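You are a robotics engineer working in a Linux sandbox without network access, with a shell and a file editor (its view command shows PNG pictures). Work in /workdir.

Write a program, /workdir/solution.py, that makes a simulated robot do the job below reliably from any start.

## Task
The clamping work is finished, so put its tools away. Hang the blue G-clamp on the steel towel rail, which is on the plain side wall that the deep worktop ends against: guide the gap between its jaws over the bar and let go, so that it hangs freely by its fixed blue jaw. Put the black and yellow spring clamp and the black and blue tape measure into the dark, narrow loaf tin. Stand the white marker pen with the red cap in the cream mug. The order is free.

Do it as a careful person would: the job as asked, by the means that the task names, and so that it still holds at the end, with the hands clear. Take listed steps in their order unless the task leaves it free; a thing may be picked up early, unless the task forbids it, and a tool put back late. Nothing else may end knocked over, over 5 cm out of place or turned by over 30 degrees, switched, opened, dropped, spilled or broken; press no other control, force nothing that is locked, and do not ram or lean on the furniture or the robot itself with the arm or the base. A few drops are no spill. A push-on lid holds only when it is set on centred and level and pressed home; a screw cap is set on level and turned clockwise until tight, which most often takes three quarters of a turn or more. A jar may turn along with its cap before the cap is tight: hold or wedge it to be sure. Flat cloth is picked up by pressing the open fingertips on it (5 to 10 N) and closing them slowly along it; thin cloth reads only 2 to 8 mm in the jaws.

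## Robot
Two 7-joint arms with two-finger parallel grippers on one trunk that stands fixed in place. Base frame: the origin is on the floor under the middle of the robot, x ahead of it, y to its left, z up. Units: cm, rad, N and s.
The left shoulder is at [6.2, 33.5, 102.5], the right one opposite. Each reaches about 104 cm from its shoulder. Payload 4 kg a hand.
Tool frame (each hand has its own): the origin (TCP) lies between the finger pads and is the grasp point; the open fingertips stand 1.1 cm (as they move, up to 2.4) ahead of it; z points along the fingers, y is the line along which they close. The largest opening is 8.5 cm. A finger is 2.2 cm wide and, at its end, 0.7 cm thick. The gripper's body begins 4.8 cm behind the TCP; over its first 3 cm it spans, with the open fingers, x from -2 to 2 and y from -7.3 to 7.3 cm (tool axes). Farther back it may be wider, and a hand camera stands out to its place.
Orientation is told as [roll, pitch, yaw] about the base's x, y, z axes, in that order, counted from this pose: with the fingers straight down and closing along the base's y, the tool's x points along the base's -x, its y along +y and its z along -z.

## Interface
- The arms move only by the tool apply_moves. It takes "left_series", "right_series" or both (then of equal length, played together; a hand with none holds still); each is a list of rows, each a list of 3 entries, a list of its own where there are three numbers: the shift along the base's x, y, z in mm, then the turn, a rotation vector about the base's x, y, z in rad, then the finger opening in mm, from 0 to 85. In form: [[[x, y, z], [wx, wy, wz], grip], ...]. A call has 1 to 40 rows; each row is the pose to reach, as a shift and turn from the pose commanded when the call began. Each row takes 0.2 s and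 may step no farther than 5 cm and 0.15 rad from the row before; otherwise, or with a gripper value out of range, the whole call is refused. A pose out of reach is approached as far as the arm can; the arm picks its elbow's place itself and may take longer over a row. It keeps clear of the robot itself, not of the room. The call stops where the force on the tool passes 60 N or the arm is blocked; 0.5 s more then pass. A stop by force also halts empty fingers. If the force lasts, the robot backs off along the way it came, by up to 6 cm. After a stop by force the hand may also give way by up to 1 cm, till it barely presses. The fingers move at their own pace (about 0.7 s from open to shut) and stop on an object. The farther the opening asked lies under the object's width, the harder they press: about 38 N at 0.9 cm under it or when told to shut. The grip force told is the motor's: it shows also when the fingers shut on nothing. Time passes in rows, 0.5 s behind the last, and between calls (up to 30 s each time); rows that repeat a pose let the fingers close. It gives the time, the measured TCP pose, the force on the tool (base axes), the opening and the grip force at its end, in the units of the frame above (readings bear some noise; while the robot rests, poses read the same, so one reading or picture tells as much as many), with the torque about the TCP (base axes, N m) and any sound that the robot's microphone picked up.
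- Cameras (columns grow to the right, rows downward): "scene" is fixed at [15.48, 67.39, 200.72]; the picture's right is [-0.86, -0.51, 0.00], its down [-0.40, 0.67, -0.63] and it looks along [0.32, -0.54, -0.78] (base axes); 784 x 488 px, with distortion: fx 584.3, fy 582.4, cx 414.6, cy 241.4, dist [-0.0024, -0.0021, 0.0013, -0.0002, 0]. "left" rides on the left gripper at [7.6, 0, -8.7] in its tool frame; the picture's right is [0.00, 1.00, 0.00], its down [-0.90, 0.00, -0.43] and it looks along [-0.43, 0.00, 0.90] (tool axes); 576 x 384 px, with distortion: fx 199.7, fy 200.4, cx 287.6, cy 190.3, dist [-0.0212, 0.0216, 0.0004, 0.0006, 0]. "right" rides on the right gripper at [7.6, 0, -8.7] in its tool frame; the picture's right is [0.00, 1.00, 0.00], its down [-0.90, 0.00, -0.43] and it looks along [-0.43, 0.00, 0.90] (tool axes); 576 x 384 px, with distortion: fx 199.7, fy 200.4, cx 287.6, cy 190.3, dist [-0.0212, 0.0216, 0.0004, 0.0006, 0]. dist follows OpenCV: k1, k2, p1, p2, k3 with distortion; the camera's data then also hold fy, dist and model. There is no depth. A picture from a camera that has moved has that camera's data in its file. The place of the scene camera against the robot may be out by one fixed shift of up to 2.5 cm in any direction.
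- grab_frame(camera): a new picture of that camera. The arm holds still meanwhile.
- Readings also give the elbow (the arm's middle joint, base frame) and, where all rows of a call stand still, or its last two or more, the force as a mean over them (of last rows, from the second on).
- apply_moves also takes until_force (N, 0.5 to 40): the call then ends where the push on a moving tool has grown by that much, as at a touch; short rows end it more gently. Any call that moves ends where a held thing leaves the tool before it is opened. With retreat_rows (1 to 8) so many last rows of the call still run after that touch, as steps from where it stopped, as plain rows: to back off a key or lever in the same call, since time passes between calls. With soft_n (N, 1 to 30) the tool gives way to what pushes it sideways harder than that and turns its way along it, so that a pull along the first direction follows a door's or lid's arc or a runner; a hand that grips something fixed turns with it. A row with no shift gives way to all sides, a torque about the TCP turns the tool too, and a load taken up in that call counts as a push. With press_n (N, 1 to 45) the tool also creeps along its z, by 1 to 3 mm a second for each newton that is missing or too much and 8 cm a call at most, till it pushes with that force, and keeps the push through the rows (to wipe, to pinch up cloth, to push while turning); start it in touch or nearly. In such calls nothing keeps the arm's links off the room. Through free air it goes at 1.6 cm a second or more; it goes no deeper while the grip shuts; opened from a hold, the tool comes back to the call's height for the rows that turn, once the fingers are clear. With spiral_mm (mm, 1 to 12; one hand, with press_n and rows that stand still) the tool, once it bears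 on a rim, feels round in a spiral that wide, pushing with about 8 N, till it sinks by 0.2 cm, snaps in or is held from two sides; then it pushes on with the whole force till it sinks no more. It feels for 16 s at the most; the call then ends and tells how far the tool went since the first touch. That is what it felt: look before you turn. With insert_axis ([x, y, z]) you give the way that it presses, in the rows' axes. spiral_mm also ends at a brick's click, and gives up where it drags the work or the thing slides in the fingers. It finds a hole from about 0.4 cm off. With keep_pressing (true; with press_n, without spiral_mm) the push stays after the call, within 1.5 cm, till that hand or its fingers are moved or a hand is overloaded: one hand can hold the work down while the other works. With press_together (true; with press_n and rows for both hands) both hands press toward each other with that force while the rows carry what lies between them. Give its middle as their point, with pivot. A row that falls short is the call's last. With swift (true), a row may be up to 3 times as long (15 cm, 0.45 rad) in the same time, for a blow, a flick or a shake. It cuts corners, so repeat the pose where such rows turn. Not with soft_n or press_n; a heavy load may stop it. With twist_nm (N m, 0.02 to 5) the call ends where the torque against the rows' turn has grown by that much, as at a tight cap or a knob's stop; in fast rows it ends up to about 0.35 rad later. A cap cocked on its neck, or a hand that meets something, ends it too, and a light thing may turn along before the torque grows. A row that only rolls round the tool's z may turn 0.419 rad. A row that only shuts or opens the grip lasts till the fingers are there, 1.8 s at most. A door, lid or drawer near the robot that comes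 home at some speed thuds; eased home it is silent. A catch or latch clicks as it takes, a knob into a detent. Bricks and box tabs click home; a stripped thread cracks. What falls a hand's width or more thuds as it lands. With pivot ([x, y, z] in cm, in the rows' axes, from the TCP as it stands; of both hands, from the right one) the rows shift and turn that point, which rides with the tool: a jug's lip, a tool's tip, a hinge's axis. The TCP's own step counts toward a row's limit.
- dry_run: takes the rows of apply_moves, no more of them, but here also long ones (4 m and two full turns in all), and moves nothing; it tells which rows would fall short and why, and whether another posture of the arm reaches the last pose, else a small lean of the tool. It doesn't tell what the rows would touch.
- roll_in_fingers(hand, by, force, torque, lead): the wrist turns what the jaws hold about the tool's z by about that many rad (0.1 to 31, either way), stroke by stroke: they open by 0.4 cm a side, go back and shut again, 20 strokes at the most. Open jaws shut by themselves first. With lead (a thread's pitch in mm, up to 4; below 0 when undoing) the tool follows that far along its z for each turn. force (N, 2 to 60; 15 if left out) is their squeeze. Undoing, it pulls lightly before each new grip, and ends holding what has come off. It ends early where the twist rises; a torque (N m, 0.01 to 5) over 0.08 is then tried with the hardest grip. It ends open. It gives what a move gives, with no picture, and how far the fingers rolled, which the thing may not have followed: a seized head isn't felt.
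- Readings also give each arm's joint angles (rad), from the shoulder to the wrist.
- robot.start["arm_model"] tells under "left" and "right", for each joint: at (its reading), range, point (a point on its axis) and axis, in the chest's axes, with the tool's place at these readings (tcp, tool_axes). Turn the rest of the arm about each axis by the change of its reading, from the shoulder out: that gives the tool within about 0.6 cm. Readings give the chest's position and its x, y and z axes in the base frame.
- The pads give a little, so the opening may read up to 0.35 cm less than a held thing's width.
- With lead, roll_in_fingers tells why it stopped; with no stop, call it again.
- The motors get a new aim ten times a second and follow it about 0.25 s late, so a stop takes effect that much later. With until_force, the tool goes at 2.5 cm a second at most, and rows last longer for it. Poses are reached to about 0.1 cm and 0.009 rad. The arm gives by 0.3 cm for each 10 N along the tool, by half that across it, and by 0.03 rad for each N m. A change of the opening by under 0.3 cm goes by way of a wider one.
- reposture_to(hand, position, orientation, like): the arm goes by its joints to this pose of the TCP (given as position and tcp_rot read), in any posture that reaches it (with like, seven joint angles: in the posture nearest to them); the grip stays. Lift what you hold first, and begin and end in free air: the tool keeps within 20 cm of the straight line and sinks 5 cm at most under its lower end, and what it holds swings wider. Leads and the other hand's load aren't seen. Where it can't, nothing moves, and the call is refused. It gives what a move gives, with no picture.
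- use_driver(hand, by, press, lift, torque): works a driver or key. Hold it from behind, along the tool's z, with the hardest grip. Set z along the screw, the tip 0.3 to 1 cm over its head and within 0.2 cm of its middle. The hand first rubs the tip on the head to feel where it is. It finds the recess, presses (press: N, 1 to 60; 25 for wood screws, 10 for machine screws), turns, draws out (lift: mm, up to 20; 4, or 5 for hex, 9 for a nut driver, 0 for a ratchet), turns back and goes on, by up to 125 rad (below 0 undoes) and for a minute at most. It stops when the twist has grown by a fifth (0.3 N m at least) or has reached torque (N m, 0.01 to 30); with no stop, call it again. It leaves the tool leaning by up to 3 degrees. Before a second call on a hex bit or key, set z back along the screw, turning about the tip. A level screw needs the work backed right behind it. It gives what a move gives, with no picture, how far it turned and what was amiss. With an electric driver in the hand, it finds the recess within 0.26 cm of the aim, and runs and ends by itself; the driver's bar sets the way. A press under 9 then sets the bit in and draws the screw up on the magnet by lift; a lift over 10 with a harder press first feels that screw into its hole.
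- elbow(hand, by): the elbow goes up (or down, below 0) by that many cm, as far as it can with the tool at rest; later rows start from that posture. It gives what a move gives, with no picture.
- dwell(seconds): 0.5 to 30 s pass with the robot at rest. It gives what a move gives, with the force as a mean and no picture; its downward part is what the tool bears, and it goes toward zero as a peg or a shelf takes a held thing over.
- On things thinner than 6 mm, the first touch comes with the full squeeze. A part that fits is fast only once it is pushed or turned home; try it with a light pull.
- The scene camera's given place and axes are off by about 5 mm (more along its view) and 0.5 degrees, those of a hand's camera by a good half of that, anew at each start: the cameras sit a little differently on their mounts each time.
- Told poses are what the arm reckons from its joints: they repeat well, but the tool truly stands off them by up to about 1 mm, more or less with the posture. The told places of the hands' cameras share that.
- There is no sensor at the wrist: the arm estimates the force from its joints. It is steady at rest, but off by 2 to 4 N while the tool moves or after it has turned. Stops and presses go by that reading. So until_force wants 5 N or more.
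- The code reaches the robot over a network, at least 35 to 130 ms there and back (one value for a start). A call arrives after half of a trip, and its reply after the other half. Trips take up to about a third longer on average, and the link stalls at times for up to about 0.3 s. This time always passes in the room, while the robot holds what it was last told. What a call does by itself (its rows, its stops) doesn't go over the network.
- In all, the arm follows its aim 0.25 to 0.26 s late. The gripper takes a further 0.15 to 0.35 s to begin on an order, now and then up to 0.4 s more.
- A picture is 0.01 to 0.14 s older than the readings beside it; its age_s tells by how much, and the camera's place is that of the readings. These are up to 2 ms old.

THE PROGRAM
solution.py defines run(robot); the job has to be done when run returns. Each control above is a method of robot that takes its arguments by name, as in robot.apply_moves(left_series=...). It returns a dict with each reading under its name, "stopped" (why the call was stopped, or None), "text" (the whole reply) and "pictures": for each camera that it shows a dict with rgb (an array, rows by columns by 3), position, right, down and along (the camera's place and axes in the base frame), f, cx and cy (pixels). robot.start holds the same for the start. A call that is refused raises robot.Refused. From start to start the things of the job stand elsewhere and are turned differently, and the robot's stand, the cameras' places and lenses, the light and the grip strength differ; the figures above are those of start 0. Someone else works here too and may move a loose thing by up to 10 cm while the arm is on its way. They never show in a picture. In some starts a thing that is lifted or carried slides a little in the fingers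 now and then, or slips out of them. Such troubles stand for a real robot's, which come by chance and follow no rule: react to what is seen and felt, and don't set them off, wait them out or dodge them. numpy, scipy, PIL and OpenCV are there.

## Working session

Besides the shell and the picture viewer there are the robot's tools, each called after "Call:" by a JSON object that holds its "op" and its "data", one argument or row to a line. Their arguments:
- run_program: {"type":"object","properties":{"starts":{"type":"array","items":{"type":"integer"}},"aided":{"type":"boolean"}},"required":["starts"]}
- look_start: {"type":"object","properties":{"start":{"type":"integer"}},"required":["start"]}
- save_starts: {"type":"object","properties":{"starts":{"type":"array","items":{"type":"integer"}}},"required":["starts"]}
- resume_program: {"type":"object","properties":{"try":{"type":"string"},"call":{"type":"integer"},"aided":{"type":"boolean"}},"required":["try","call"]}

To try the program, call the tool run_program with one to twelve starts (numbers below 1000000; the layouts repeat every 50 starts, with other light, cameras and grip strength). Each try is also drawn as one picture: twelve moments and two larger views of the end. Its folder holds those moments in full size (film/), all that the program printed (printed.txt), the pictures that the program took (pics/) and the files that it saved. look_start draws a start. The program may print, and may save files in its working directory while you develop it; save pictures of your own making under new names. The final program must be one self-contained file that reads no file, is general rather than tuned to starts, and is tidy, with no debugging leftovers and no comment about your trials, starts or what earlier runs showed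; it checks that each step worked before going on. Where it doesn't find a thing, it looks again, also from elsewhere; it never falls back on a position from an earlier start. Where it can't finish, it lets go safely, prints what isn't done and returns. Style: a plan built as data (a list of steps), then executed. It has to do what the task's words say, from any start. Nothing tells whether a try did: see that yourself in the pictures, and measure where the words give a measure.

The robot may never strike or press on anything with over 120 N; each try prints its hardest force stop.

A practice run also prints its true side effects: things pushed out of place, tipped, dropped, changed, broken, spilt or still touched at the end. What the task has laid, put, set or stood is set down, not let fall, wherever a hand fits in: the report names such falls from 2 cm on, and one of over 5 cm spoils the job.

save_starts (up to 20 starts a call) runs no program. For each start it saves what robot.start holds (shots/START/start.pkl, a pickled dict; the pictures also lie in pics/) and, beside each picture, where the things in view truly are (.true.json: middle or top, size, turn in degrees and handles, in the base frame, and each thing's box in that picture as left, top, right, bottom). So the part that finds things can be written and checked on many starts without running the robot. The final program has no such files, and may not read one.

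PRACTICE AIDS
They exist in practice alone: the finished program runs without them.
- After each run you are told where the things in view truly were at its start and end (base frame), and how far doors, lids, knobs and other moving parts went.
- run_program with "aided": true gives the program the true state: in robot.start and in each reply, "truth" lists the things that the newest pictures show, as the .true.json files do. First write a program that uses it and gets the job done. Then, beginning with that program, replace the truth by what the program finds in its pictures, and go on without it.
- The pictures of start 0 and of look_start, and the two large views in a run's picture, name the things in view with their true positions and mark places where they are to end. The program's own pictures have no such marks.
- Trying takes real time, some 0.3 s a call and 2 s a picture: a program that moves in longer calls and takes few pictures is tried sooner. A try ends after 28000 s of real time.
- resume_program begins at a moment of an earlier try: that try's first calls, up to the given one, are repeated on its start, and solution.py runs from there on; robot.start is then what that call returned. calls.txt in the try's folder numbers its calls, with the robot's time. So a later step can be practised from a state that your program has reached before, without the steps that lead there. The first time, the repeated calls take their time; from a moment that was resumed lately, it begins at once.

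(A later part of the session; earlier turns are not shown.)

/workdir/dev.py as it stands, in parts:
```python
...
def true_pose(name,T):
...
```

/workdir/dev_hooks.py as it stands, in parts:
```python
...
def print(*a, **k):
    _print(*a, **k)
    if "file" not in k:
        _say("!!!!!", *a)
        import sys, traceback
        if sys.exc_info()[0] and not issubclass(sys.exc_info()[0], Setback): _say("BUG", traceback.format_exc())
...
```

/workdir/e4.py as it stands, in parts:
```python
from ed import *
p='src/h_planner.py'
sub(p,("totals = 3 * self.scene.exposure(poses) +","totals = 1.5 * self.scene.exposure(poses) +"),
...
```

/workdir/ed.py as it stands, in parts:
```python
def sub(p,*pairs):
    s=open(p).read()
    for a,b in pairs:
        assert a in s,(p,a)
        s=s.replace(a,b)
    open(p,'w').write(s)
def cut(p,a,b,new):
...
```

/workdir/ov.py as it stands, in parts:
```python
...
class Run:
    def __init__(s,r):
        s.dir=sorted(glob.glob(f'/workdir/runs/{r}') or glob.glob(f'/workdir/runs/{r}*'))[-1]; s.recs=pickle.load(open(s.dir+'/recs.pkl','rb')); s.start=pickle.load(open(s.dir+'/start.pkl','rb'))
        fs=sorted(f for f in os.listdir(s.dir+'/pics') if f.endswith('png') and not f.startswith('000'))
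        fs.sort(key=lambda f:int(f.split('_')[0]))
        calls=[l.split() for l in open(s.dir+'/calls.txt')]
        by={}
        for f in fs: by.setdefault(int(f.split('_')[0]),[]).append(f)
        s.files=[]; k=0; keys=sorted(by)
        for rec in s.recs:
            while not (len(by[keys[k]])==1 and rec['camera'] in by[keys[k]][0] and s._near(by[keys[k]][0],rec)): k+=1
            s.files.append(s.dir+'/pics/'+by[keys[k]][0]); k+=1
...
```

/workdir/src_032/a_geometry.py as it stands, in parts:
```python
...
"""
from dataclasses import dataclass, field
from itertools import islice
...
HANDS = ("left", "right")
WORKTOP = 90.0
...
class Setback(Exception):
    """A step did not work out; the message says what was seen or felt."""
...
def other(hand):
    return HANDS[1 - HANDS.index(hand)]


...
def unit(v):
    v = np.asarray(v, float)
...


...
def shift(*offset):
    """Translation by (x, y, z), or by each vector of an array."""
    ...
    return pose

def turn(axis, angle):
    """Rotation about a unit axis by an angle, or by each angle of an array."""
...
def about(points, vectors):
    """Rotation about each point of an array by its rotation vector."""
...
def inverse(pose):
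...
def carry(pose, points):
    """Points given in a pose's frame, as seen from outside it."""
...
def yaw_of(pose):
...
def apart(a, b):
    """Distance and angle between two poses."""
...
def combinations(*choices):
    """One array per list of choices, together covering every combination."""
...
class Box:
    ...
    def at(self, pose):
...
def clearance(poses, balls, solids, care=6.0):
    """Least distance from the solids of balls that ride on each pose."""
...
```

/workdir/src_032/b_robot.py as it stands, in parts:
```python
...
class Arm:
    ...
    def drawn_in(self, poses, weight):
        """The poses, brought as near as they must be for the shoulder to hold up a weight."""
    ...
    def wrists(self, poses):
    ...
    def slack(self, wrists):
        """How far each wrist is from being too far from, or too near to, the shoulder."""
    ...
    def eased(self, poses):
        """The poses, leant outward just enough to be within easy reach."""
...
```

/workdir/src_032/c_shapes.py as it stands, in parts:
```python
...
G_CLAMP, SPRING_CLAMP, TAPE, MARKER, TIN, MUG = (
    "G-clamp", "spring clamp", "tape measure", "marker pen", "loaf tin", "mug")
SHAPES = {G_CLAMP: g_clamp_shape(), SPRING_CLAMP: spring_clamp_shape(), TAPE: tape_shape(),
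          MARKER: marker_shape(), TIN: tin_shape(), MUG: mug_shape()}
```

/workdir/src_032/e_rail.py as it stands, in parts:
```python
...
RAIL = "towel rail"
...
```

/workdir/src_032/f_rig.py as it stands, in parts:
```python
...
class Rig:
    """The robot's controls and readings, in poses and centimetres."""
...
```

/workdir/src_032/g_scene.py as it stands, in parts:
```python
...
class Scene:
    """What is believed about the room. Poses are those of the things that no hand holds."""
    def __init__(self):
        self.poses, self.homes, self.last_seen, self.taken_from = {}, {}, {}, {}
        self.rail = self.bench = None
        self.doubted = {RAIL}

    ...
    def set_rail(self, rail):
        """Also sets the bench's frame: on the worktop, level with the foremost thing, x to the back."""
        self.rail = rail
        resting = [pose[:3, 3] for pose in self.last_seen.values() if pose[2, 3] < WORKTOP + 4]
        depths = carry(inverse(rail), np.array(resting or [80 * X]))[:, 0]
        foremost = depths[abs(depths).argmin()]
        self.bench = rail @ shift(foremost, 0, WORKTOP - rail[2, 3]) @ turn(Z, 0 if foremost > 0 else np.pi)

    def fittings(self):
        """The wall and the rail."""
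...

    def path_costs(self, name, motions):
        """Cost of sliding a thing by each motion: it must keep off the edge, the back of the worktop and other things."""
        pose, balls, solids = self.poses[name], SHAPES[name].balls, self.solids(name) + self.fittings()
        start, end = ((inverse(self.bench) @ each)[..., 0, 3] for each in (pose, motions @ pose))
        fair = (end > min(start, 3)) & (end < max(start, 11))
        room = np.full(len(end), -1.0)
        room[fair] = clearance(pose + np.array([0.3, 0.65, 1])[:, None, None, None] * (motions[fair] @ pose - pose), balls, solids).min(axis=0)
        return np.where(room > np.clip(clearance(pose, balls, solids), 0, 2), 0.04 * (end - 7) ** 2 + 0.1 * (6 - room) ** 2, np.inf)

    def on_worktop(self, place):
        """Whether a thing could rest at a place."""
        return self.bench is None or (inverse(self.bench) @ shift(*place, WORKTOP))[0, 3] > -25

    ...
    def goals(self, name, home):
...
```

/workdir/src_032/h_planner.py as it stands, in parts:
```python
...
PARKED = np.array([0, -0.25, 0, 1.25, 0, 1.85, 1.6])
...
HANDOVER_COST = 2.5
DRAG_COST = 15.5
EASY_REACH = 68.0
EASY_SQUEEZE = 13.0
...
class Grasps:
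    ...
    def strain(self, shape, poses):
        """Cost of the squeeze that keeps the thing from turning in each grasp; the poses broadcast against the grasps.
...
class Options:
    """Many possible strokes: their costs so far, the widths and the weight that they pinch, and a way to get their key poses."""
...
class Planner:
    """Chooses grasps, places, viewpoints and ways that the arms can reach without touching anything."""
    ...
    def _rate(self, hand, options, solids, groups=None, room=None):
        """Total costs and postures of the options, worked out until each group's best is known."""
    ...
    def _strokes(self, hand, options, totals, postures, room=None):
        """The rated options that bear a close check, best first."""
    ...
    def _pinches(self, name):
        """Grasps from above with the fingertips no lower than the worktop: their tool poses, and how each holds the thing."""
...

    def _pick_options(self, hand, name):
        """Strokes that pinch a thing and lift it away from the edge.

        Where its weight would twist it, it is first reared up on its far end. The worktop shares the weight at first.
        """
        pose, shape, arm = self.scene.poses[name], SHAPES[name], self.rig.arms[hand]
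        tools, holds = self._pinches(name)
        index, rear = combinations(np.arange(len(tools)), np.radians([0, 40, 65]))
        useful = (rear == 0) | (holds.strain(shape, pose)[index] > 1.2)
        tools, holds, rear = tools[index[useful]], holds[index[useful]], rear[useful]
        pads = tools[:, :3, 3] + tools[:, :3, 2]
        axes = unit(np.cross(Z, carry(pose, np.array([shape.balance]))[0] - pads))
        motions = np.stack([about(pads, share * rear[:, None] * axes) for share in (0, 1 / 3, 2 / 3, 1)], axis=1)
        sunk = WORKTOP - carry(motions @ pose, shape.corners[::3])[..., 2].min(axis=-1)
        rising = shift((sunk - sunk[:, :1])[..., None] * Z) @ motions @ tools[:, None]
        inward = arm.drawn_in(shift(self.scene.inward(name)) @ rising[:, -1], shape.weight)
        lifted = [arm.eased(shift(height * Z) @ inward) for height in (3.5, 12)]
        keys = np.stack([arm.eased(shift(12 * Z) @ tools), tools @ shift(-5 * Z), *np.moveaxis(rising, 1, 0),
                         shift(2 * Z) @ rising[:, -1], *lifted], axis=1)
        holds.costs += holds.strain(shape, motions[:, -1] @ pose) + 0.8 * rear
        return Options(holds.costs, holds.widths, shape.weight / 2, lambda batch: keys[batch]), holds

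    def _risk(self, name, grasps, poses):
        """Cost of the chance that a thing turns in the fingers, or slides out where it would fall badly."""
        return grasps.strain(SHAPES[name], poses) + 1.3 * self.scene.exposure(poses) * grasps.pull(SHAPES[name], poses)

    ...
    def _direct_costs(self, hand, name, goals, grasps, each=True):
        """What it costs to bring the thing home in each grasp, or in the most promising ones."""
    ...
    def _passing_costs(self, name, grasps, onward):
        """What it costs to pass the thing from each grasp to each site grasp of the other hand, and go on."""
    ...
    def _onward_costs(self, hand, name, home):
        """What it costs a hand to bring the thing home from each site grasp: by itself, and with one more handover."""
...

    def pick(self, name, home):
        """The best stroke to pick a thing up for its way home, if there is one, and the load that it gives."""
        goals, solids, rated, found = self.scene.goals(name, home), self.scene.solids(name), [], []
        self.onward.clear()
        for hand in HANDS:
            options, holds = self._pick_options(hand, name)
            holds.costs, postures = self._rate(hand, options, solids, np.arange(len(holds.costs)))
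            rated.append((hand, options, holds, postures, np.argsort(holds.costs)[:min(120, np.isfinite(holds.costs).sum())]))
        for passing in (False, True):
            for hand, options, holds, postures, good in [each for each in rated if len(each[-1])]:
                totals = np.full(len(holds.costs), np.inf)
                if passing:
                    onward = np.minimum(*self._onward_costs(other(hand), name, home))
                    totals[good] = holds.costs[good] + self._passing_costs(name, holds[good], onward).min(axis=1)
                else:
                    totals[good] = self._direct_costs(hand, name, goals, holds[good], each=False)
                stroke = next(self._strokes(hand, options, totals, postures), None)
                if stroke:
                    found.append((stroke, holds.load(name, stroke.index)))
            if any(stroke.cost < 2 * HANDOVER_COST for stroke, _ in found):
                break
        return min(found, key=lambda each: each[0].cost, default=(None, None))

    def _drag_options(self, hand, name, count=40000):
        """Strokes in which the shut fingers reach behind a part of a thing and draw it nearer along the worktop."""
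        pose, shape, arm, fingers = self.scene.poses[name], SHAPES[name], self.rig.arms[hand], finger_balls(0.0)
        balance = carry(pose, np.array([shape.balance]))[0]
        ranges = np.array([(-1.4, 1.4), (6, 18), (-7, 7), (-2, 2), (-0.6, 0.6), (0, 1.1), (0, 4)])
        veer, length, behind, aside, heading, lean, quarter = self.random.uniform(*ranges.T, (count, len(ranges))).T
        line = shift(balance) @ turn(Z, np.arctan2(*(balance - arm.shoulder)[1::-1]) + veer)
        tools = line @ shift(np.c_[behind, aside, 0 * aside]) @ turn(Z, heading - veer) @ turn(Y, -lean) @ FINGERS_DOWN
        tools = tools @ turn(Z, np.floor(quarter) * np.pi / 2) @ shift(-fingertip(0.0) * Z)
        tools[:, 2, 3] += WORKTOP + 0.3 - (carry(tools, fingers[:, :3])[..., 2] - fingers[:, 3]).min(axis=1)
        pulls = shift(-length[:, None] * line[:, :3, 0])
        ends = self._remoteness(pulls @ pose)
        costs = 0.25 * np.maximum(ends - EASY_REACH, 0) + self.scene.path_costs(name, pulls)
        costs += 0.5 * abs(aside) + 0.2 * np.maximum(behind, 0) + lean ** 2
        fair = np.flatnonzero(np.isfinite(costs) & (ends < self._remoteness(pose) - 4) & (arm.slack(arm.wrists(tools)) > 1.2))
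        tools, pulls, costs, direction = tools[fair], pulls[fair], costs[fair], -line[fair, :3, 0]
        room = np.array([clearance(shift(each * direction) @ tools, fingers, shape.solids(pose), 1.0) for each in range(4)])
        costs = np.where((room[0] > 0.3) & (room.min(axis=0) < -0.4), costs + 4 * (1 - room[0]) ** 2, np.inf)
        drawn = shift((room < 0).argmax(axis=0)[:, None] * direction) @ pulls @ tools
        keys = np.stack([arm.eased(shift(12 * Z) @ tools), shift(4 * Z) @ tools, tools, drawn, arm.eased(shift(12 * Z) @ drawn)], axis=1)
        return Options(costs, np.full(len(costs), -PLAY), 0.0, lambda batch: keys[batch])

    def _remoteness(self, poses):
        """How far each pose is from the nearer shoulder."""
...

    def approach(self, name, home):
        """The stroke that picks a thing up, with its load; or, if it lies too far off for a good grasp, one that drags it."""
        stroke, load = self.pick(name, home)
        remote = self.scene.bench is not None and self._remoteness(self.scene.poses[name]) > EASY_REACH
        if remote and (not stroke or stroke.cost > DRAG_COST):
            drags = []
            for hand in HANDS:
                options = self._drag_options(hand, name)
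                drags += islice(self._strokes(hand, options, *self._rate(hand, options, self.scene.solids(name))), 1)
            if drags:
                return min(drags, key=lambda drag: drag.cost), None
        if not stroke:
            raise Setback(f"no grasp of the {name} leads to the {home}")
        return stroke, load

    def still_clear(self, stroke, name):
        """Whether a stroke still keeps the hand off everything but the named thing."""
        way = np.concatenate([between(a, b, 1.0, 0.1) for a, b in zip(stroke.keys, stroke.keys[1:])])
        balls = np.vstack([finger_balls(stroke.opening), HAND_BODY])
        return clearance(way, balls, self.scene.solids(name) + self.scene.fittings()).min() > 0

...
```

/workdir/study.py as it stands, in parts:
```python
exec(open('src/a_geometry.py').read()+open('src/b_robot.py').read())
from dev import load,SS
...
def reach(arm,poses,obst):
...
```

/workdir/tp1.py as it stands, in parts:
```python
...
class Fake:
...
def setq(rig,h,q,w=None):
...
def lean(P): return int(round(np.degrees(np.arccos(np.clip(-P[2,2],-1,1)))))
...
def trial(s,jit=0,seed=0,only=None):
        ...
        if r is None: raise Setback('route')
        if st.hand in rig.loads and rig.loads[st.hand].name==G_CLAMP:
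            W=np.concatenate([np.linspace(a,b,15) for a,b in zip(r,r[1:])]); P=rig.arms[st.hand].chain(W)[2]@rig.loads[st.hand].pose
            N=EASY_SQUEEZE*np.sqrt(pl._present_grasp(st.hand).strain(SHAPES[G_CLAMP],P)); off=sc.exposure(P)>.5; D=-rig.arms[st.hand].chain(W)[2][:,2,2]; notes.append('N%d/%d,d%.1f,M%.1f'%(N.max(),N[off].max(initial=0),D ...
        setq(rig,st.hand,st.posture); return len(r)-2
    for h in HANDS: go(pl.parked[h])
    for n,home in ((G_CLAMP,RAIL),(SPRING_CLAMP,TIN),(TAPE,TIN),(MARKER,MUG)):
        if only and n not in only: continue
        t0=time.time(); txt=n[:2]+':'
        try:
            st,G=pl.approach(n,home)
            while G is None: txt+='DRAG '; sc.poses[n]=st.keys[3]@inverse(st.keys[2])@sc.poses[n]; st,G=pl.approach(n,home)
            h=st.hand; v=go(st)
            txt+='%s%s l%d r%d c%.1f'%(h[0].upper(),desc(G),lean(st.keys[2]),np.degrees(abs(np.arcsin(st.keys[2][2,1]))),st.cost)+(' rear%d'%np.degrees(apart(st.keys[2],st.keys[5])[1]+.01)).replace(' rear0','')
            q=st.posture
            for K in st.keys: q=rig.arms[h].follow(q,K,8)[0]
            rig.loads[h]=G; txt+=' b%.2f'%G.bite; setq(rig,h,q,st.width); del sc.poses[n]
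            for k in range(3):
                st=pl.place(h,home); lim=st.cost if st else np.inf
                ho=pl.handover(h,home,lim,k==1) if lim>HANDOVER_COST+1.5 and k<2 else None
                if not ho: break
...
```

```bash
cd /workdir && python3 holds.py 26 | awk '{print $1,$2,$4,$5}' | sort | uniq -c | tr '\n' ';'; cat > /tmp/p1.py <<'E'
import sys; sys.path.insert(0,'/workdir')
from ed import *
g='src/g_scene.py'; h='src/h_planner.py'; j='src/j_job.py'
sub(g,("        self.rail = self.bench = None\n","        self.rail = self.bench = self.lane = None\n"),
('''        """Also sets the bench's frame: on the worktop, level with the foremost thing, x to the back."""
        self.rail = rail
        resting = [pose[:3, 3] for pose in self.last_seen.values() if pose[2, 3] < WORKTOP + 4]
''','''        """Also sets the bench's frame (on the worktop, level with the foremost thing, x to the back) and the free lane in it."""
        self.rail = rail
        resting = [pose[:3, 3] for pose in {**self.last_seen, **self.taken_from}.values() if pose[2, 3] < WORKTOP + 4]
'''),
('''turn(Z, 0 if foremost > 0 else np.pi)
''','''turn(Z, 0 if foremost > 0 else np.pi)
        self.lane = abs(depths.mean() - foremost) - 1
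'''))
cut(g,"    def path_costs(","    def on_worktop(",'''    def sliding(self, name, offsets, yaws):
        """Motions that slide a thing about its balance point in five stages, and their costs.

        It must keep off the edge, the back of the worktop and other things.
        """
        pose, shape, solids = self.poses[name], SHAPES[name], self.solids(name) + self.fittings()
        balance, shares = (pose @ shift(shape.balance))[:3, 3], np.linspace(0.2, 1, 5)
        motions = shift(balance + shares[:, None] * offsets[:, None]) @ turn(Z, shares * yaws[:, None]) @ shift(-balance)
        start, end = ((inverse(self.bench) @ each)[..., 0, 3] - self.lane for each in (pose, motions[:, -1] @ pose))
        fair = (end > min(start, -3)) & (end < max(start, 4))
        room = np.full(len(end), -1.0)
        room[fair] = clearance(motions[fair] @ pose, shape.balls, solids).min(axis=1)
        free = room > np.clip(clearance(pose, shape.balls, solids), 0, 2)
        return motions, np.where(free, 0.04 * end ** 2 + 0.1 * (6 - room) ** 2, np.inf)

''')
cut(h,"    def _pick_options(","    def _risk(",'''    def _liftings(self, name):
        """The four tool poses in which each hold takes up a thing's weight, and those holds.

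        Where its weight would twist it, it is reared up on its far end. A wide, shallow hold does not carry it safely.
        """
        pose, shape = self.scene.poses[name], SHAPES[name]
        tools, holds = self._pinches(name)
        index, rear = combinations(np.arange(len(tools)), np.radians([0, 40, 65]))
        useful = (rear == 0) | (holds.strain(shape, pose)[index] > 1.2)
        tools, holds, rear = tools[index[useful]], holds[index[useful]], rear[useful]
        pads = tools[:, :3, 3] + tools[:, :3, 2]
        axes = unit(np.cross(Z, carry(pose, np.array([shape.balance]))[0] - pads))
        motions = np.stack([about(pads, share * rear[:, None] * axes) for share in (0, 1 / 3, 2 / 3, 1)], axis=1)
        sunk = WORKTOP - carry(motions @ pose, shape.corners[::3])[..., 2].min(axis=-1)
        holds.costs += holds.strain(shape, motions[:, -1] @ pose) + 0.8 * rear
        holds.costs += 0.5 * shape.weight * np.maximum(holds.widths - 3, 0) * np.clip(1.1 - holds.bites, 0, 0.4)
        return shift((sunk - sunk[:, :1])[..., None] * Z) @ motions @ tools[:, None], holds

    def _pick_options(self, hand, name, liftings, holds):
        """Strokes that pinch a thing and lift it away from the edge. The worktop shares the weight at first."""
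        arm, weight, inward = self.rig.arms[hand], SHAPES[name].weight, shift(self.scene.inward(name))

        def keys(batch):
            rising = list(np.moveaxis(liftings[batch], 1, 0))
            lifted = [arm.eased(shift(height * Z) @ arm.drawn_in(inward @ rising[-1], weight)) for height in (3.5, 12)]
            return np.stack(self._way_in(hand, rising[0]) + rising + [shift(2 * Z) @ rising[-1]] + lifted, axis=1)

        return Options(self._if_reached(hand, liftings, holds.costs), holds.widths, weight / 2, keys)

    def _way_in(self, hand, tools):
        return [self.rig.arms[hand].eased(shift(12 * Z) @ tools), tools @ shift(-5 * Z)]

    def _if_reached(self, hand, series, costs):
        """The costs, made infinite where a series of tool poses leaves the arm's reach."""
        arm = self.rig.arms[hand]
        return np.where(arm.slack(arm.wrists(series)).min(axis=1) > 1.2, costs, np.inf)

''')
sub(h,('''            options, holds = self._pick_options(hand, name)
''','''            liftings, holds = self._liftings(name)
            options = self._pick_options(hand, name, liftings, holds)
'''),
('''        pulls = shift(-length[:, None] * line[:, :3, 0])
        ends = self._remoteness(pulls @ pose)
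        costs = 0.25 * np.maximum(ends - EASY_REACH, 0) + self.scene.path_costs(name, pulls)
        costs += 0.5 * abs(aside) + 0.2 * np.maximum(behind, 0) + lean ** 2
        fair = np.flatnonzero(np.isfinite(costs) & (ends < self._remoteness(pose) - 4) & (arm.slack(arm.wrists(tools)) > 1.2))
        tools, pulls, costs, direction = tools[fair], pulls[fair], costs[fair], -line[fair, :3, 0]
''','''        motions, costs = self.scene.sliding(name, -length[:, None] * line[:, :3, 0], np.zeros(count))
        ends = self._remoteness(motions[:, -1] @ pose)
        costs += 0.25 * np.maximum(ends - EASY_REACH, 0) + 0.5 * abs(aside) + 0.2 * np.maximum(behind, 0) + lean ** 2
        fair = np.isfinite(self._if_reached(hand, tools[:, None], costs)) & (ends < self._remoteness(pose) - 4)
        tools, pulls, costs, direction = tools[fair], motions[fair, -1], costs[fair], -line[fair, :3, 0]
'''),
("DRAG_COST = 15.5\n","SHUNT_COST = 1.5\nDRAG_COST = 15.5\n"))
cut(h,"    def approach(","    def still_clear(",'''    def _prospects(self, name, home, motions):
        """What it would cost to take a thing straight home if it were first moved by each motion."""
        (liftings, holds), costs = self._liftings(name), np.full(len(motions), np.inf)
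        for hand in HANDS:
            good = np.argsort(holds.costs)[:80]
            direct = self._direct_costs(hand, name, self.scene.goals(name, home), holds[good])
            motion, rank = combinations(np.arange(len(motions)), np.argsort(direct)[:16])
            moved = holds[good[rank]]
            moved.costs = direct[rank]
            options = self._pick_options(hand, name, motions[motion, None] @ liftings[good[rank]], moved)
            np.minimum.at(costs, motion, self._rate(hand, options, self.scene.solids(name), motion)[0])
        return costs

    def _shunts(self, name, home):
        """Each hand's best stroke that pinches a thing and slides it to where a grasp takes it straight home."""
        pose, shape = self.scene.poses[name], SHAPES[name]
        along, depth, yaw = combinations(np.arange(-42, 43, 7), [-2, 1], np.radians(np.arange(-195, 196, 15)))
        depth = depth + self.scene.lane - (inverse(self.scene.bench) @ pose)[0, 3]
        motions, costs = self.scene.sliding(name, np.c_[depth, along] @ self.scene.bench[:3, :2].T, yaw)
        motions, costs = (each[np.isfinite(costs)] for each in (motions, costs + 0.02 * abs(along) + 0.1 * abs(yaw)))
        costs += self._prospects(name, home, motions[:, -1])
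        tools, holds = self._pinches(name)
        holds.costs += holds.strain(shape, pose)
        motion, hold = combinations(np.argsort(costs)[:150], np.argsort(holds.costs)[:100])
        raised = shift(0.4 * Z) @ tools[hold]
        ways = np.concatenate([tools[hold, None], raised[:, None], motions[motion] @ raised[:, None]], axis=1)
        for hand, arm in self.rig.arms.items():

            def keys(batch):
                way = list(np.moveaxis(ways[batch], 1, 0))
                return np.stack(self._way_in(hand, way[0]) + way + [arm.eased(shift(12 * Z) @ way[-1])], axis=1)

            options = Options(self._if_reached(hand, ways, costs[motion] + holds.costs[hold]), holds.widths[hold], 0.0, keys)
            yield from self._first(hand, name, options)

    def _first(self, hand, name, options):
        """A list with the best of the options, if any of them is possible."""
        return list(islice(self._strokes(hand, options, *self._rate(hand, options, self.scene.solids(name))), 1))

    def approach(self, name, home, moves):
        """The stroke that picks a thing up, with its load; or one that first moves it to where a grasp is better.

        moves is how often it has been moved already.
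        """
        stroke, load = self.pick(name, home)
        limit = (stroke.cost if stroke else np.inf) - SHUNT_COST * moves
        if self.scene.bench is not None and limit > 10:
            better = [shunt for shunt in self._shunts(name, home) if shunt.cost < limit]
            if not better and limit > DRAG_COST and self._remoteness(self.scene.poses[name]) > EASY_REACH:
                better = [drag for hand in HANDS for drag in self._first(hand, name, self._drag_options(hand, name))]
            if better:
                return min(better, key=lambda each: each.cost), None
        if not stroke:
            raise Setback(f"no grasp of the {name} leads to the {home}")
        return stroke, load

''')
sub('tp1.py',('''            st,G=pl.approach(n,home)
            while G is None: txt+='DRAG '; sc.poses[n]=st.keys[3]@inverse(st.keys[2])@sc.poses[n]; st,G=pl.approach(n,home)
''','''            k=0; st,G=pl.approach(n,home,k)
            while G is None:
                M=st.keys[-2]@inverse(st.keys[2]); M[2,3]=0; k+=1
                txt+='%s%s(w%.1f l%d c%.1f %dcm %ddeg) '%('DRAG' if st.width<0 else 'TURN',st.hand[0],st.width,lean(st.keys[2]),st.cost,apart(M@sc.poses[n],sc.poses[n])[0],np.degrees(yaw_of(M))); sc.poses[n]=M@sc.poses[n]
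                if k>5: raise Setback('loop')
                st,G=pl.approach(n,home,k)
'''))
E
python3 /tmp/p1.py && ONLY=G- python3 tp1.py 0 1 5 13 33
```

```text
      1 2.2 36 b0.32 c21.4;      1 2.2 37 b0.24 c16.4;      1 2.3 21 b1.04 c7.9;      1 2.3 21 flipped b1.04;      1 2.3 27 b0.72 c10.4;      1 2.3 33 b0.84 c15.2;      1 2.3 33 b0.84 c15.3;      1 2.3 33 b0.84 c15.4;      1 2.3 33 b0.90 c9.8;      1 2.3 33 b1.08 c9.5;      1 2.3 36 b0.84 c8.1;      1 2.3 42 flipped b0.76;      1 2.3 45 b0.76 c10.1;      1 2.3 45 b0.76 c11.5;      1 2.3 45 b0.76 c7.8;      2 2.3 45 b0.76 c7.9;      1 2.3 45 b0.76 c8.0;      1 2.3 45 b0.76 c8.1;      1 7.7 0 b c1.6;      1 7.7 0 b c2.2;      1 7.7 0 b0.62 c7.2;      1 7.7 0 b0.62 c9.7;      2 7.7 0 b0.62 c9.8;      1 7.7 0 flipped b0.62;      1 7.7 12 b0.51 c10.3;      1 7.7 12 b0.51 c11.4;      1 7.7 12 b0.51 c11.7;      1 7.7 12 b0.51 c12.0;      1 7.7 12 b0.51 c12.3;      1 7.7 12 b0.63 c10.0;      1 7.7 12 flipped b0.51;      1 7.7 24 b c2.1;      1 7.7 24 b c2.4;      1 7.7 24 b c2.5;      1 7.7 24 b c3.4;      1 7.7 24 b0.41 c11.0;      1 7.7 24 b0.41 c11.1;      1 7.7 24 b0.41 c11.5;      1 7.7 24 b0.41 c11.7;      1 7.7 24 b0.41 c11.9;      1 7.7 24 b0.41 c12.5;      1 7.7 24 b0.41 c12.6;      1 7.7 24 b0.41 c13.8;      1 7.7 36 b0.32 c13.1;      1 7.7 36 b0.32 c13.4;      1 7.7 36 b0.32 c13.5;      1 7.7 36 b0.32 c13.7;      1 7.7 36 b0.32 c13.8;      1 7.7 36 b0.32 c16.6;      1 7.7 6 b c2.6;      1 7.7 6 b c3.3;0 | G-:TURNr(w7.7 l24 c13.4 8cm -59deg) R(-3.6,0 x) l42 r0 c10.4 rear65 b0.76 put l86 c6.2 sk-35 v3 21s | N14/14,d0.3,M0.0
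1 | G-:L(-3.6,-0 x) l30 r0 c19.3 b0.84 >R(2.4,4 y) e0.0(6,30) put l88 c5.8 sk35 v3 20s | N32/0,d0.0,M0.0 N8/8,d0.2,M0.3
5 | G-:L(3.3,4 y) l24 r0 c14.2 rear65 b0.41 >R(-0.7,1 y) e0.0(7,23) put l88 c3.6 sk35 v5 14s | N13/0,d0.0,M0.0 N3/2,d0.2,M0.0
13 | G-:TURNr(w7.7 l36 c14.3 7cm -59deg) R(-3.6,0 x) l42 r0 c8.4 rear65 b0.76 put l88 c4.1 sk0 v4 17s | N13/9,d0.0,M0.0
33 | G-:TURNl(w7.7 l36 c13.4 5cm -74deg) R(-3.6,0 x) l42 r0 c8.5 rear65 b0.76 put l88 c4.0 sk0 v4 13s | N13/12,d0.2,M0.0
```

```bash
cd /workdir && cat > tsh.py <<'E'
from tp1 import *
for s in map(int,sys.argv[1:]):
    d,T=load(s); rig=Rig(Fake(d)); sc=Scene(); name=G_CLAMP
    sc.poses={n:true_pose(n,T) for n in SHAPES if true_pose(n,T) is not None}
    sc.taken_from=dict(sc.poses); sc.last_seen=dict(sc.poses); sc.set_rail(true_pose('towel rail',T)); pl=Planner(rig,sc)
    for n in (SPRING_CLAMP,TAPE,MARKER): del sc.poses[n]
    for h in HANDS: setq(rig,h,PARKED)
    pose=sc.poses[name]
    print(s,'G',(inverse(sc.bench)@pose)[:2,3].round(0),'lane %.1f'%sc.lane,{n:(inverse(sc.bench)@p)[:2,3].round(0) for n,p in sc.poses.items() if n!=name},'sh',[(inverse(sc.bench)@shift(a.shoulder))[:2,3].round(0) for a in rig.arms.values()],'rail',(inverse(sc.bench)@sc.rail)[:2,3].round(0))
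    A=np.arange(-42,43,7); Yw=np.arange(-180,180,15)
    along, depth, yaw = combinations(A, [-2, 1], np.radians(Yw))
    depth = depth + sc.lane - (inverse(sc.bench) @ pose)[0, 3]
    motions, costs = sc.sliding(name, np.c_[depth, along] @ sc.bench[:3, :2].T, yaw)
    t0=time.time(); pr=pl._prospects(name,RAIL,motions[:,-1]); print('t %.1f'%(time.time()-t0))
    print('    ',' '.join('%4d'%y for y in Yw))
    for a in A:
        print('%4d'%a,' '.join('%4s'%(('%d'%pr[(along==a)&(yaw==y)].min() if np.isfinite(pr[(along==a)&(yaw==y)].min()) else '.')+('' if np.isfinite(costs[(along==a)&(yaw==y)].min()) else 'x')) for y in np.radians(Yw)))
    t0=time.time()
    for st in pl._shunts(name,RAIL):
        M=st.keys[-2]@inverse(st.keys[2]); print(st.hand,'c%.1f'%st.cost,'lean',lean(st.keys[2]),'to',(inverse(sc.bench)@M@pose)[:2,3].round(0),'yaw %d'%np.degrees(yaw_of(M)),'%.1fs'%(time.time()-t0))
E
python3 tsh.py 1 5 0
```

```text
1 G [11. 39.] lane 8.1 {'loaf tin': array([16., 77.]), 'mug': array([ 15., 100.])} sh [array([-31., 112.]), array([-77.,  65.])] rail [-38.   0.]
t 2.8
     -180 -165 -150 -135 -120 -105  -90  -75  -60  -45  -30  -15    0   15   30   45   60   75   90  105  120  135  150  165
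 -42   .x   .x   .x   .x   .x   .x   .x   .x   .x   .x   .x   .x   .x   .x   .x   .x   .x   .x   .x   .x   .x   .x   .x   .x
 -35   .x   .x   .x   .x   .x    .    .    .    .    .    .    .    .    .   .x   .x   .x    .    .    .    .    .   .x   .x
 -28    .    .    .    .    .    .    .    .    .    .    .    .    .    .    .    .    .    .    .    .    .    .    .    .
 -21    .    .    .    .    .    .    .    .    .    .    .    .    .    .    .    .    .    .    .    .    .    .    .    .
 -14    .    .    .    .    .    .    .    .    .    .    .    .    .    .    .    .    .    .    .    .    .    .    .    .
  -7    .    .    8    .    .    .    .    .    .    .    .    .    .    .    .    .    .    .    .    .    .    .    .    .
   0    .    8    8    .    .    .    .    .    .    .    .    .    .    .    .    .    .    .    .    .    .    .    .    .
   7    .    8    8    8    .    .    .    .    .    .    .    .    .    .    .    .    .    .    .    .    .    .    .    .
  14    .    .    7    8    8    .    .    .    .    .    .    .    .    .    .    .    .    .    .    .    .    .    .    .
  21   .x   .x   8x   7x   8x    .    .    .   .x   .x   .x   .x   .x   .x   .x   .x   .x   .x   .x   .x    .   .x   .x   .x
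  28   .x   .x   .x   8x   8x   8x   .x   .x   .x   .x   .x   .x   .x   .x   .x   .x   .x   .x   .x   .x   .x   .x   .x   .x
  35   .x   .x   .x   .x   .x   .x   .x   .x   .x   .x   .x   .x   .x   .x   .x   .x   .x   .x   .x   .x   .x   .x   .x   .x
  42   .x   .x   .x   .x   .x   .x   .x   .x   .x   .x   .x   .x   .x   .x   .x   .x   .x   .x   .x   .x   .x   .x   .x   .x
5 G [ 9. 37.] lane 9.1 {'loaf tin': array([16., 77.]), 'mug': array([ 13., 117.])} sh [array([-25., 107.]), array([-72.,  60.])] rail [-38.   0.]
t 3.0
     -180 -165 -150 -135 -120 -105  -90  -75  -60  -45  -30  -15    0   15   30   45   60   75   90  105  120  135  150  165
 -42   .x   .x   .x   .x   .x   .x   .x   .x   .x   .x   .x   .x   .x   .x   .x   .x   .x   .x   .x   .x   .x   .x   .x   .x
 -35   .x   .x   .x    .    .    .    .   .x   .x   .x   .x   .x   .x   .x   .x    .    .    .   .x   .x   .x   .x   .x   .x
 -28    .    .    .    .    .    .    .    .    .    .    .    .    .    .    .    .    .    .    .    .    .    .    .    .
 -21    .    .    .    .    .    .    .    .    .    .    .    .    .    .    .    .    .    .    .    .    .    .    .    .
 -14    .    .    .    .    .    .    .    .    .    .    .    .    .    .    .    .    .    .    .    .    .    8    8    .
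  -7    .    .    .    .    .    .    .    .    .    .    .    .    .    .    .    .    .    .    .    .    .    8    8    8
   0    .    .    .    .    .    .    .    .    .    .    .    .    .    .    .    .    .    .    .    .    .    8    7    8
   7    8    .    .    .    .    .    .    .    .    .    .    .    .    .    .    .    .    .    .    .    .    8    7    7
  14    7    8    .    .    .    .    .    .    .    .    .    .    .    .    .    .    .    .    .    .    .    8    7    7
  21   7x    8    .    .    .   .x   .x   .x   .x   .x   .x   .x    .    .    .    .    .    .    .   .x   .x   .x   8x   8x
  28   8x   8x   .x   .x   .x   .x   .x   .x   .x   .x   .x   .x   .x   .x   .x   .x   .x   .x   .x   .x   .x   .x   .x   9x
  35   .x   .x   .x   .x   .x   .x   .x   .x   .x   .x   .x   .x   .x   .x   .x   .x   .x   .x   .x   .x   .x   .x   .x   .x
  42   .x   .x   .x   .x   .x   .x   .x   .x   .x   .x   .x   .x   .x   .x   .x   .x   .x   .x   .x   .x   .x   .x   .x   .x
0 G [ 7. 51.] lane 5.4 {'loaf tin': array([15., 78.]), 'mug': array([ 14., 100.])} sh [array([-68.,  90.]), array([-68.,  25.])] rail [-39.   0.]
t 2.9
     -180 -165 -150 -135 -120 -105  -90  -75  -60  -45  -30  -15    0   15   30   45   60   75   90  105  120  135  150  165
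 -42    .    .    .   10   10   13   13    .    .    .    .    .    .    .    .    .    .    .    .    .    .    .    .    .
 -35    .    .    .   10   10   10   11   13    .    .    .    .    .    .    .    .    .    .    .    .    .    .    .    .
 -28    .    .    .   10   10   10   10   10   11   14    .    .    .    .    .    .    .    .    .    .    .    .    .    .
 -21    .    .    .   10   10   10   10   10   10   10    .    .    .    .    .    .    .    .    .    .    .    .    .    .
 -14    .    .    .   10   10   10   10   10   10   10   10    .    .    .    .    .    .    .    .    .    .    .    .    .
  -7    .    .    .   10   10   10   10   10   10   10   10    .    .    .    .    .    .    .    .    .    .    .    .    .
   0    .    .    .   10   10   10   10   10   10   10   10    .    .    .    .    .    .    .    .    .    .    .    .    .
   7   .x   .x   .x  10x  10x  10x   10   10   10   10   10    .   .x   .x   .x   .x   .x   .x   .x   .x   .x   .x   .x   .x
  14   .x   .x   .x  10x  10x  10x  10x   10  10x  10x  10x   .x   .x   .x   .x   .x   .x   .x   .x   .x   .x   .x   .x   .x
  21   .x   .x   .x  10x  10x  10x  10x  10x   .x   .x   .x   .x   .x   .x   .x   .x   .x   .x   .x   .x   .x  33x  33x  34x
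  28   .x   .x   .x  10x  10x  10x  10x  10x   .x   .x   .x   .x   .x   .x   .x   .x   .x   .x   .x   .x   .x  33x  33x  34x
  35  34x   .x   .x  10x  10x  10x  10x  10x   .x   .x   .x   .x   .x   .x   .x   .x   .x   .x   .x   .x   .x  33x  33x  33x
  42  34x   .x   .x  10x  10x  10x  10x  10x   .x   .x   .x   .x   .x   .x   .x   .x   .x   .x   .x   .x   .x  33x  33x  33x
right c13.3 lean 24 to [ 4. 50.] yaw -44 3.8s
```

```bash
cd /workdir && cat > /tmp/p2.py <<'E'
import sys; sys.path.insert(0,'/workdir')
from ed import *
g='src/g_scene.py'; h='src/h_planner.py'; j='src/j_job.py'
sub(h,("arm.wrists(series)).min(axis=1) > 1.2","arm.wrists(series)).min(axis=-1) > 1.2"),
("SHUNT_COST = 1.5\nDRAG_COST = 15.5\n","# A grasp that costs more is worth sliding a thing for, or dragging it; each such move raises that bar.\nSHUNT_COST, DRAG_COST, MOVE_COST = 12.0, 15.5, 1.2\n"))
cut(h,"    def pick(","    def _drag_options(",'''    def _homeward(self, hand, name, home, holds, passing, each=True):
        """What it costs to bring a thing home from each hold, by passing it to the other hand or else straight."""
        if passing:
            return holds.costs + self._passing_costs(name, holds, np.minimum(*self._onward_costs(other(hand), name, home))).min(axis=1)
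        return self._direct_costs(hand, name, self.scene.goals(name, home), holds, each)

    def pick(self, name, home):
        """The best stroke to pick a thing up for its way home, if there is one, and the load that it gives."""
        rated, found = [], []
        self.onward.clear()
        for hand in HANDS:
            liftings, holds = self._liftings(name)
            options = self._pick_options(hand, name, liftings, holds)
            holds.costs, postures = self._rate(hand, options, self.scene.solids(name), np.arange(len(holds.costs)))
            rated.append((hand, options, holds, postures, np.argsort(holds.costs)[:min(120, np.isfinite(holds.costs).sum())]))
        for passing in (False, True):
            for hand, options, holds, postures, good in [each for each in rated if len(each[-1])]:
                totals = np.full(len(holds.costs), np.inf)
                totals[good] = self._homeward(hand, name, home, holds[good], passing, each=False)
                stroke = next(self._strokes(hand, options, totals, postures), None)
                if stroke:
                    found.append((stroke, holds.load(name, stroke.index)))
            if any(stroke.cost < 2 * HANDOVER_COST for stroke, _ in found):
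                break
        return min(found, key=lambda each: each[0].cost, default=(None, None))

''')
cut(h,"    def _prospects(","    def still_clear(",'''    def _prospects(self, name, home, motions):
        """What it would cost to pick a thing up and bring it home if it were first moved by each motion."""
        (liftings, holds), costs = self._liftings(name), np.full(len(motions), np.inf)
        liftings, holds = (each[np.argsort(holds.costs)[:80]] for each in (liftings, holds))
        for hand in HANDS:
            totals = np.minimum(*(self._homeward(hand, name, home, holds, passing) for passing in (False, True)))
            motion, hold = combinations(np.arange(len(motions)), np.argsort(totals)[:30])
            options = self._pick_options(hand, name, motions[motion, None] @ liftings[hold], replace(holds, costs=totals)[hold])
            np.minimum.at(costs, motion, self._rate(hand, options, self.scene.solids(name), motion)[0])
        return costs

    def _shunts(self, name, home, limit, gain=3.0):
        """Strokes that pinch a thing and slide it to where it can be picked for less than the limit, or a step toward there."""
        pose, shape = self.scene.poses[name], SHAPES[name]
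        along, depth, yaw = combinations(np.arange(-42, 43, 6), [-2, 1], np.radians(np.arange(-180, 181, 15)))
        depth = depth + self.scene.lane - (inverse(self.scene.bench) @ pose)[0, 3]
        motions, costs = self.scene.sliding(name, np.c_[depth, along] @ self.scene.bench[:3, :2].T, yaw)
        motions, costs = (each[np.isfinite(costs)] for each in (motions, costs + 0.02 * abs(along) + 0.1 * abs(yaw)))
        tools, holds = self._pinches(name)
        holds.costs += 0.3 * holds.strain(shape, pose)
        pinching = {hand: self._if_reached(hand, motions[:, -1:, None] @ tools[:, None], holds.costs) for hand in HANDS}
        onward, either = gain * (self._prospects(name, home, motions[:, -1]) - limit), np.hstack(list(pinching.values()))
        for _ in range(2):
            onward = np.minimum(onward, 3 + (either / 2 + (either / 2 + onward[:, None]).min(axis=0)).min(axis=1))
        for hand, arm in self.rig.arms.items():
            totals = self._if_reached(hand, tools[:, None], pinching[hand] + (costs + onward)[:, None])
            motion, hold = np.unravel_index(np.argsort(totals, axis=None)[:6000], totals.shape)
            ways = list(np.moveaxis(shift(0.4 * Z) @ motions[motion] @ tools[hold, None], 1, 0))
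            keys = np.stack(self._way_in(hand, tools[hold]) + [tools[hold], shift(0.4 * Z) @ tools[hold], *ways,
                                                               arm.eased(shift(12 * Z) @ ways[-1])], axis=1)
            options = Options(totals[motion, hold], holds.widths[hold], 0.0, keys.__getitem__)
            yield from (stroke for stroke in self._first(hand, name, options) if stroke.cost < 0)

    def _first(self, hand, name, options):
        """A list with the best of the options, if any of them is possible."""
        return list(islice(self._strokes(hand, options, *self._rate(hand, options, self.scene.solids(name))), 1))

    def approach(self, name, home, moves):
        """The stroke that picks a thing up, with its load; or one that first moves it to where a grasp is better.

        moves is how often it has been moved already.
        """
        stroke, load = self.pick(name, home)
        limit = (stroke.cost if stroke else 100.0) - MOVE_COST * moves
        if self.scene.bench is not None and limit > SHUNT_COST:
            better = list(self._shunts(name, home, limit))
            if not better and limit > DRAG_COST and self._remoteness(self.scene.poses[name]) > EASY_REACH:
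                better = [drag for hand in HANDS for drag in self._first(hand, name, self._drag_options(hand, name))]
            if better:
                return min(better, key=lambda each: each.cost), None
        if not stroke:
            raise Setback(f"no grasp of the {name} leads to the {home}")
        return stroke, load

''')
sub('src/a_geometry.py',("import dataclass, field","import dataclass, field, replace"))
sub('tp1.py',("        t0=time.time(); txt=n[:2]+':'\n","        t0=time.time(); txt=n[:2]+':'\n        if only==[G_CLAMP]: [sc.poses.pop(m,None) for m in (SPRING_CLAMP,TAPE,MARKER)]\n"))
E
python3 /tmp/p2.py && head -20 src/a_geometry.py && ONLY=G- bash g40.sh
```

```text
"""Puts the clamping tools away: G-clamp on the towel rail, spring clamp and
tape measure in the loaf tin, marker pen in the mug.

Lengths are in cm, angles in rad. A pose is a 4 x 4 matrix in the base frame.
"""
from dataclasses import dataclass, field, replace
from itertools import islice

import cv2
import numpy as np
from scipy.optimize import minimize
from scipy.sparse.csgraph import dijkstra
from scipy.spatial.distance import cdist
from scipy.spatial.transform import Rotation

HANDS = ("left", "right")
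WORKTOP = 90.0
X, Y, Z = np.eye(3)
FINGERS_DOWN = np.diag([-1.0, 1.0, -1.0, 1.0])

0 | G-:TURNr(w7.7 l24 c-17.1 7cm -59deg) R(-3.6,0 x) l42 r0 c10.4 rear65 b0.76 put l86 c6.2 sk-35 v3 15s | N13/1,d0.1,M0.0
1 | G-:TURNl(w2.3 l30 c-27.0 12cm -59deg) TURNl(w7.7 l12 c-14.5 2cm -90deg) R(-3.6,0 x) l30 r0 c7.3 rear65 b0.84 put l88 c3.8 sk0 v3 23s | N12/12,d0.0,M0.3
2 | G-:TURNr(w7.7 l36 c-14.5 3cm -119deg) R(-3.6,0 x) l18 r0 c9.5 rear65 b0.94 put l90 c5.4 sk12 v4 15s | N13/13,d0.1,M0.0
3 | G-:L(-3.6,0 x) l42 r0 c10.6 rear65 b0.76 put l87 c5.9 sk-25 v2 7s | N14/1,d0.1,M0.0
4 | G-:R(-3.6,0 x) l18 r0 c8.3 rear65 b0.94 put l89 c4.6 sk0 v5 10s | N17/3,d0.1,M0.0
5 | G-:TURNl(w7.7 l24 c-13.9 12cm 0deg) L(4.5,4 y) l12 r0 c12.9 rear65 b0.51 >R(-0.7,1 y) e0.0(6,30) put l88 c3.6 sk35 v4 14s | N14/4,d0.0,M0.0 N2/1,d0.1,M0.0
6 | G-:TURNl(w7.7 l0 c-10.1 7cm -15deg) R(-3.6,-0 x) l30 r0 c10.3 rear65 b0.84 put l90 c6.0 sk-35 v5 19s | N14/2,d0.0,M0.0
7 | G-:L(-3.6,0 x) l18 r0 c9.8 rear65 b0.94 put l87 c5.6 sk-35 v1 8s | N13/9,d0.1,M0.0
8 | G-:L(-3.6,0 x) l42 r0 c10.2 rear65 b0.76 put l87 c6.0 sk-25 v2 6s | N14/12,d0.1,M0.0
9 | G-:R(-3.6,0 x) l30 r0 c9.2 rear65 b0.84 put l89 c4.6 sk12 v3 6s | N14/10,d0.0,M1.2
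10 | G-:TURNl(w7.7 l6 c-10.9 1cm 105deg) R(-3.6,0 x) l30 r0 c7.5 rear65 b0.84 put l88 c4.0 sk0 v3 13s | N13/13,d0.2,M0.0
11 | G-:R(-3.6,0 x) l30 r0 c8.0 rear65 b0.84 put l88 c4.4 sk0 v3 5s | N13/13,d0.3,M0.0
12 | G-:R(-3.6,0 x) l6 r0 c7.6 rear65 b1.04 put l87 c4.4 sk-12 v5 5s | N13/12,d0.2,M0.0
13 | G-:TURNr(w7.7 l36 c-37.3 11cm -59deg) R(-3.6,0 x) l30 r0 c7.3 rear65 b0.84 put l88 c3.7 sk0 v4 11s | N13/13,d0.0,M0.0
14 | G-:TURNr(w7.7 l0 c-10.3 2cm -105deg) L(-3.6,0 x) l18 r0 c11.0 rear65 b0.94 >R(-0.7,1 y) e0.0(5,30) put l88 c3.5 sk25 v5 20s | N11/0,d0.0,M0.0 N10/3,d0.1,M0.0
15 | G-:L(-3.6,0 x) l30 r0 c8.3 rear65 b0.84 put l87 c4.1 sk-25 v1 9s | N14/12,d0.1,M0.0
16 | G-:TURNr(w7.7 l0 c-13.3 0cm -30deg) L(-3.6,0 x) l42 r0 c10.2 rear65 b0.76 put l87 c5.8 sk-25 v4 16s | N13/1,d0.1,M0.0
17 | G-:R(-3.6,0 x) l42 r0 c8.1 rear65 b0.76 put l88 c4.3 sk0 v5 4s | N13/12,d0.2,M0.9
18 | G-:TURNl(w7.7 l0 c-7.4 7cm 135deg) R(-3.6,0 x) l30 r0 c9.2 rear65 b0.84 put l89 c4.6 sk12 v2 15s | N13/12,d0.0,M1.0
19 | G-:TURNr(w7.7 l0 c-8.2 6cm 59deg) L(-3.6,0 x) l6 r0 c10.8 rear65 b1.04 >R(-0.7,1 y) e0.0(4,26) put l88 c3.4 sk25 v4 22s | N11/0,d0.0,M0.0 N11/3,d0.3,M0.0
20 | G-:TURNl(w7.7 l36 c-27.0 12cm -30deg) R(-3.6,0 x) l42 r0 c8.1 rear65 b0.76 put l88 c4.1 sk0 v3 12s | N13/12,d0.0,M0.1
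21 | G-:R(-3.6,0 x) l6 r0 c7.9 rear65 b1.04 put l89 c3.5 sk-12 v3 10s | N13/8,d0.1,M0.0
22 | G-:R(-3.6,0 x) l18 r0 c8.2 rear65 b0.94 put l89 c4.4 sk0 v6 10s | N14/14,d0.2,M0.0
23 | G-:TURNr(w7.7 l0 c-10.4 10cm -164deg) L(-3.6,0 x) l18 r0 c10.8 rear65 b0.94 >R(0.4,1 y) e0.0(3,28) put l88 c3.4 sk35 v5 24s | N11/0,d0.0,M0.0 N4/1,d0.1,M0.0
24 | G-:TURNl(w7.7 l0 c-11.4 8cm 135deg) R(-3.6,0 x) l42 r0 c9.1 rear65 b0.76 put l87 c4.9 sk-25 v4 16s | N14/14,d0.3,M0.0
25 | G-:R(-3.6,0 x) l30 r0 c9.4 rear65 b0.84 put l87 c5.4 sk12 v5 6s | N12/12,d0.1,M0.0
26 | G-:L(-3.6,0 x) l30 r0 c11.9 rear65 b0.84 >R(-0.2,1 y) e0.1(1,31) put l88 c3.9 sk35 v4 8s | N17/0,d0.0,M0.0 N3/2,d0.2,M0.0
27 | G-:L(-3.6,0 x) l6 r0 c11.5 rear65 b1.04 >R(-0.6,1 y) e0.0(2,30) put l76 c4.0 sk35 v5 8s | N13/13,d0.3,M0.0 N1/1,d0.3,M0.0
28 | G-:L(-3.6,0 x) l30 r0 c8.5 rear65 b0.84 put l87 c4.7 sk-25 v3 12s | N13/13,d0.3,M0.0
29 | G-:L(-3.6,0 x) l18 r0 c11.3 rear65 b0.94 >R(0.2,1 y) e0.0(8,25) put l91 c3.6 sk25 v5 21s | N13/0,d0.0,M0.0 N8/2,d0.0,M0.0
30 | G-:R(-3.6,0 x) l18 r0 c8.3 rear65 b0.94 put l89 c3.6 sk0 v3 6s | N13/6,d0.0,M0.0
31 | G-:TURNl(w7.7 l36 c-28.0 12cm -45deg) R(-3.6,0 x) l30 r0 c7.3 rear65 b0.84 put l88 c3.7 sk0 v4 17s | N16/0,d0.0,M0.0
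32 | G-:R(-3.6,0 x) l18 r0 c8.6 rear65 b0.94 put l89 c4.1 sk0 v2 5s | N14/12,d0.1,M0.0
33 | G-:TURNl(w7.7 l36 c-21.3 8cm -74deg) R(-3.6,0 x) l42 r0 c8.1 rear65 b0.76 put l88 c4.1 sk0 v4 14s | N13/12,d0.0,M0.5
34 | G-:TURNl(w7.7 l24 c-6.6 6cm 14deg) R(-3.6,0 x) l42 r0 c9.0 rear65 b0.76 put l87 c4.9 sk-25 v3 17s | N13/13,d0.3,M0.0
35 | G-:R(-3.6,0 x) l42 r0 c9.3 rear65 b0.76 put l87 c4.8 sk-25 v3 10s | N14/14,d0.3,M0.0
36 | G-:L(-3.6,0 x) l42 r0 c11.4 rear65 b0.76 >R(0.4,1 y) e0.0(8,27) put l88 c3.5 sk35 v6 8s | N14/0,d0.0,M0.0 N1/1,d0.3,M0.0
37 | G-:R(-3.6,0 x) l42 r0 c8.2 rear65 b0.76 put l88 c4.2 sk0 v5 8s | N16/8,d0.0,M0.0
38 | G-:TURNl(w7.7 l0 c-9.9 2cm 149deg) L(-3.6,0 x) l30 r0 c8.4 rear65 b0.84 put l87 c4.6 sk-25 v5 20s | N13/12,d0.1,M0.0
39 | G-:TURNl(w7.7 l12 c-10.3 1cm 74deg) L(-3.6,0 x) l42 r0 c9.4 rear65 b0.76 put l87 c5.4 sk-25 v5 18s | N13/12,d0.1,M0.0
```

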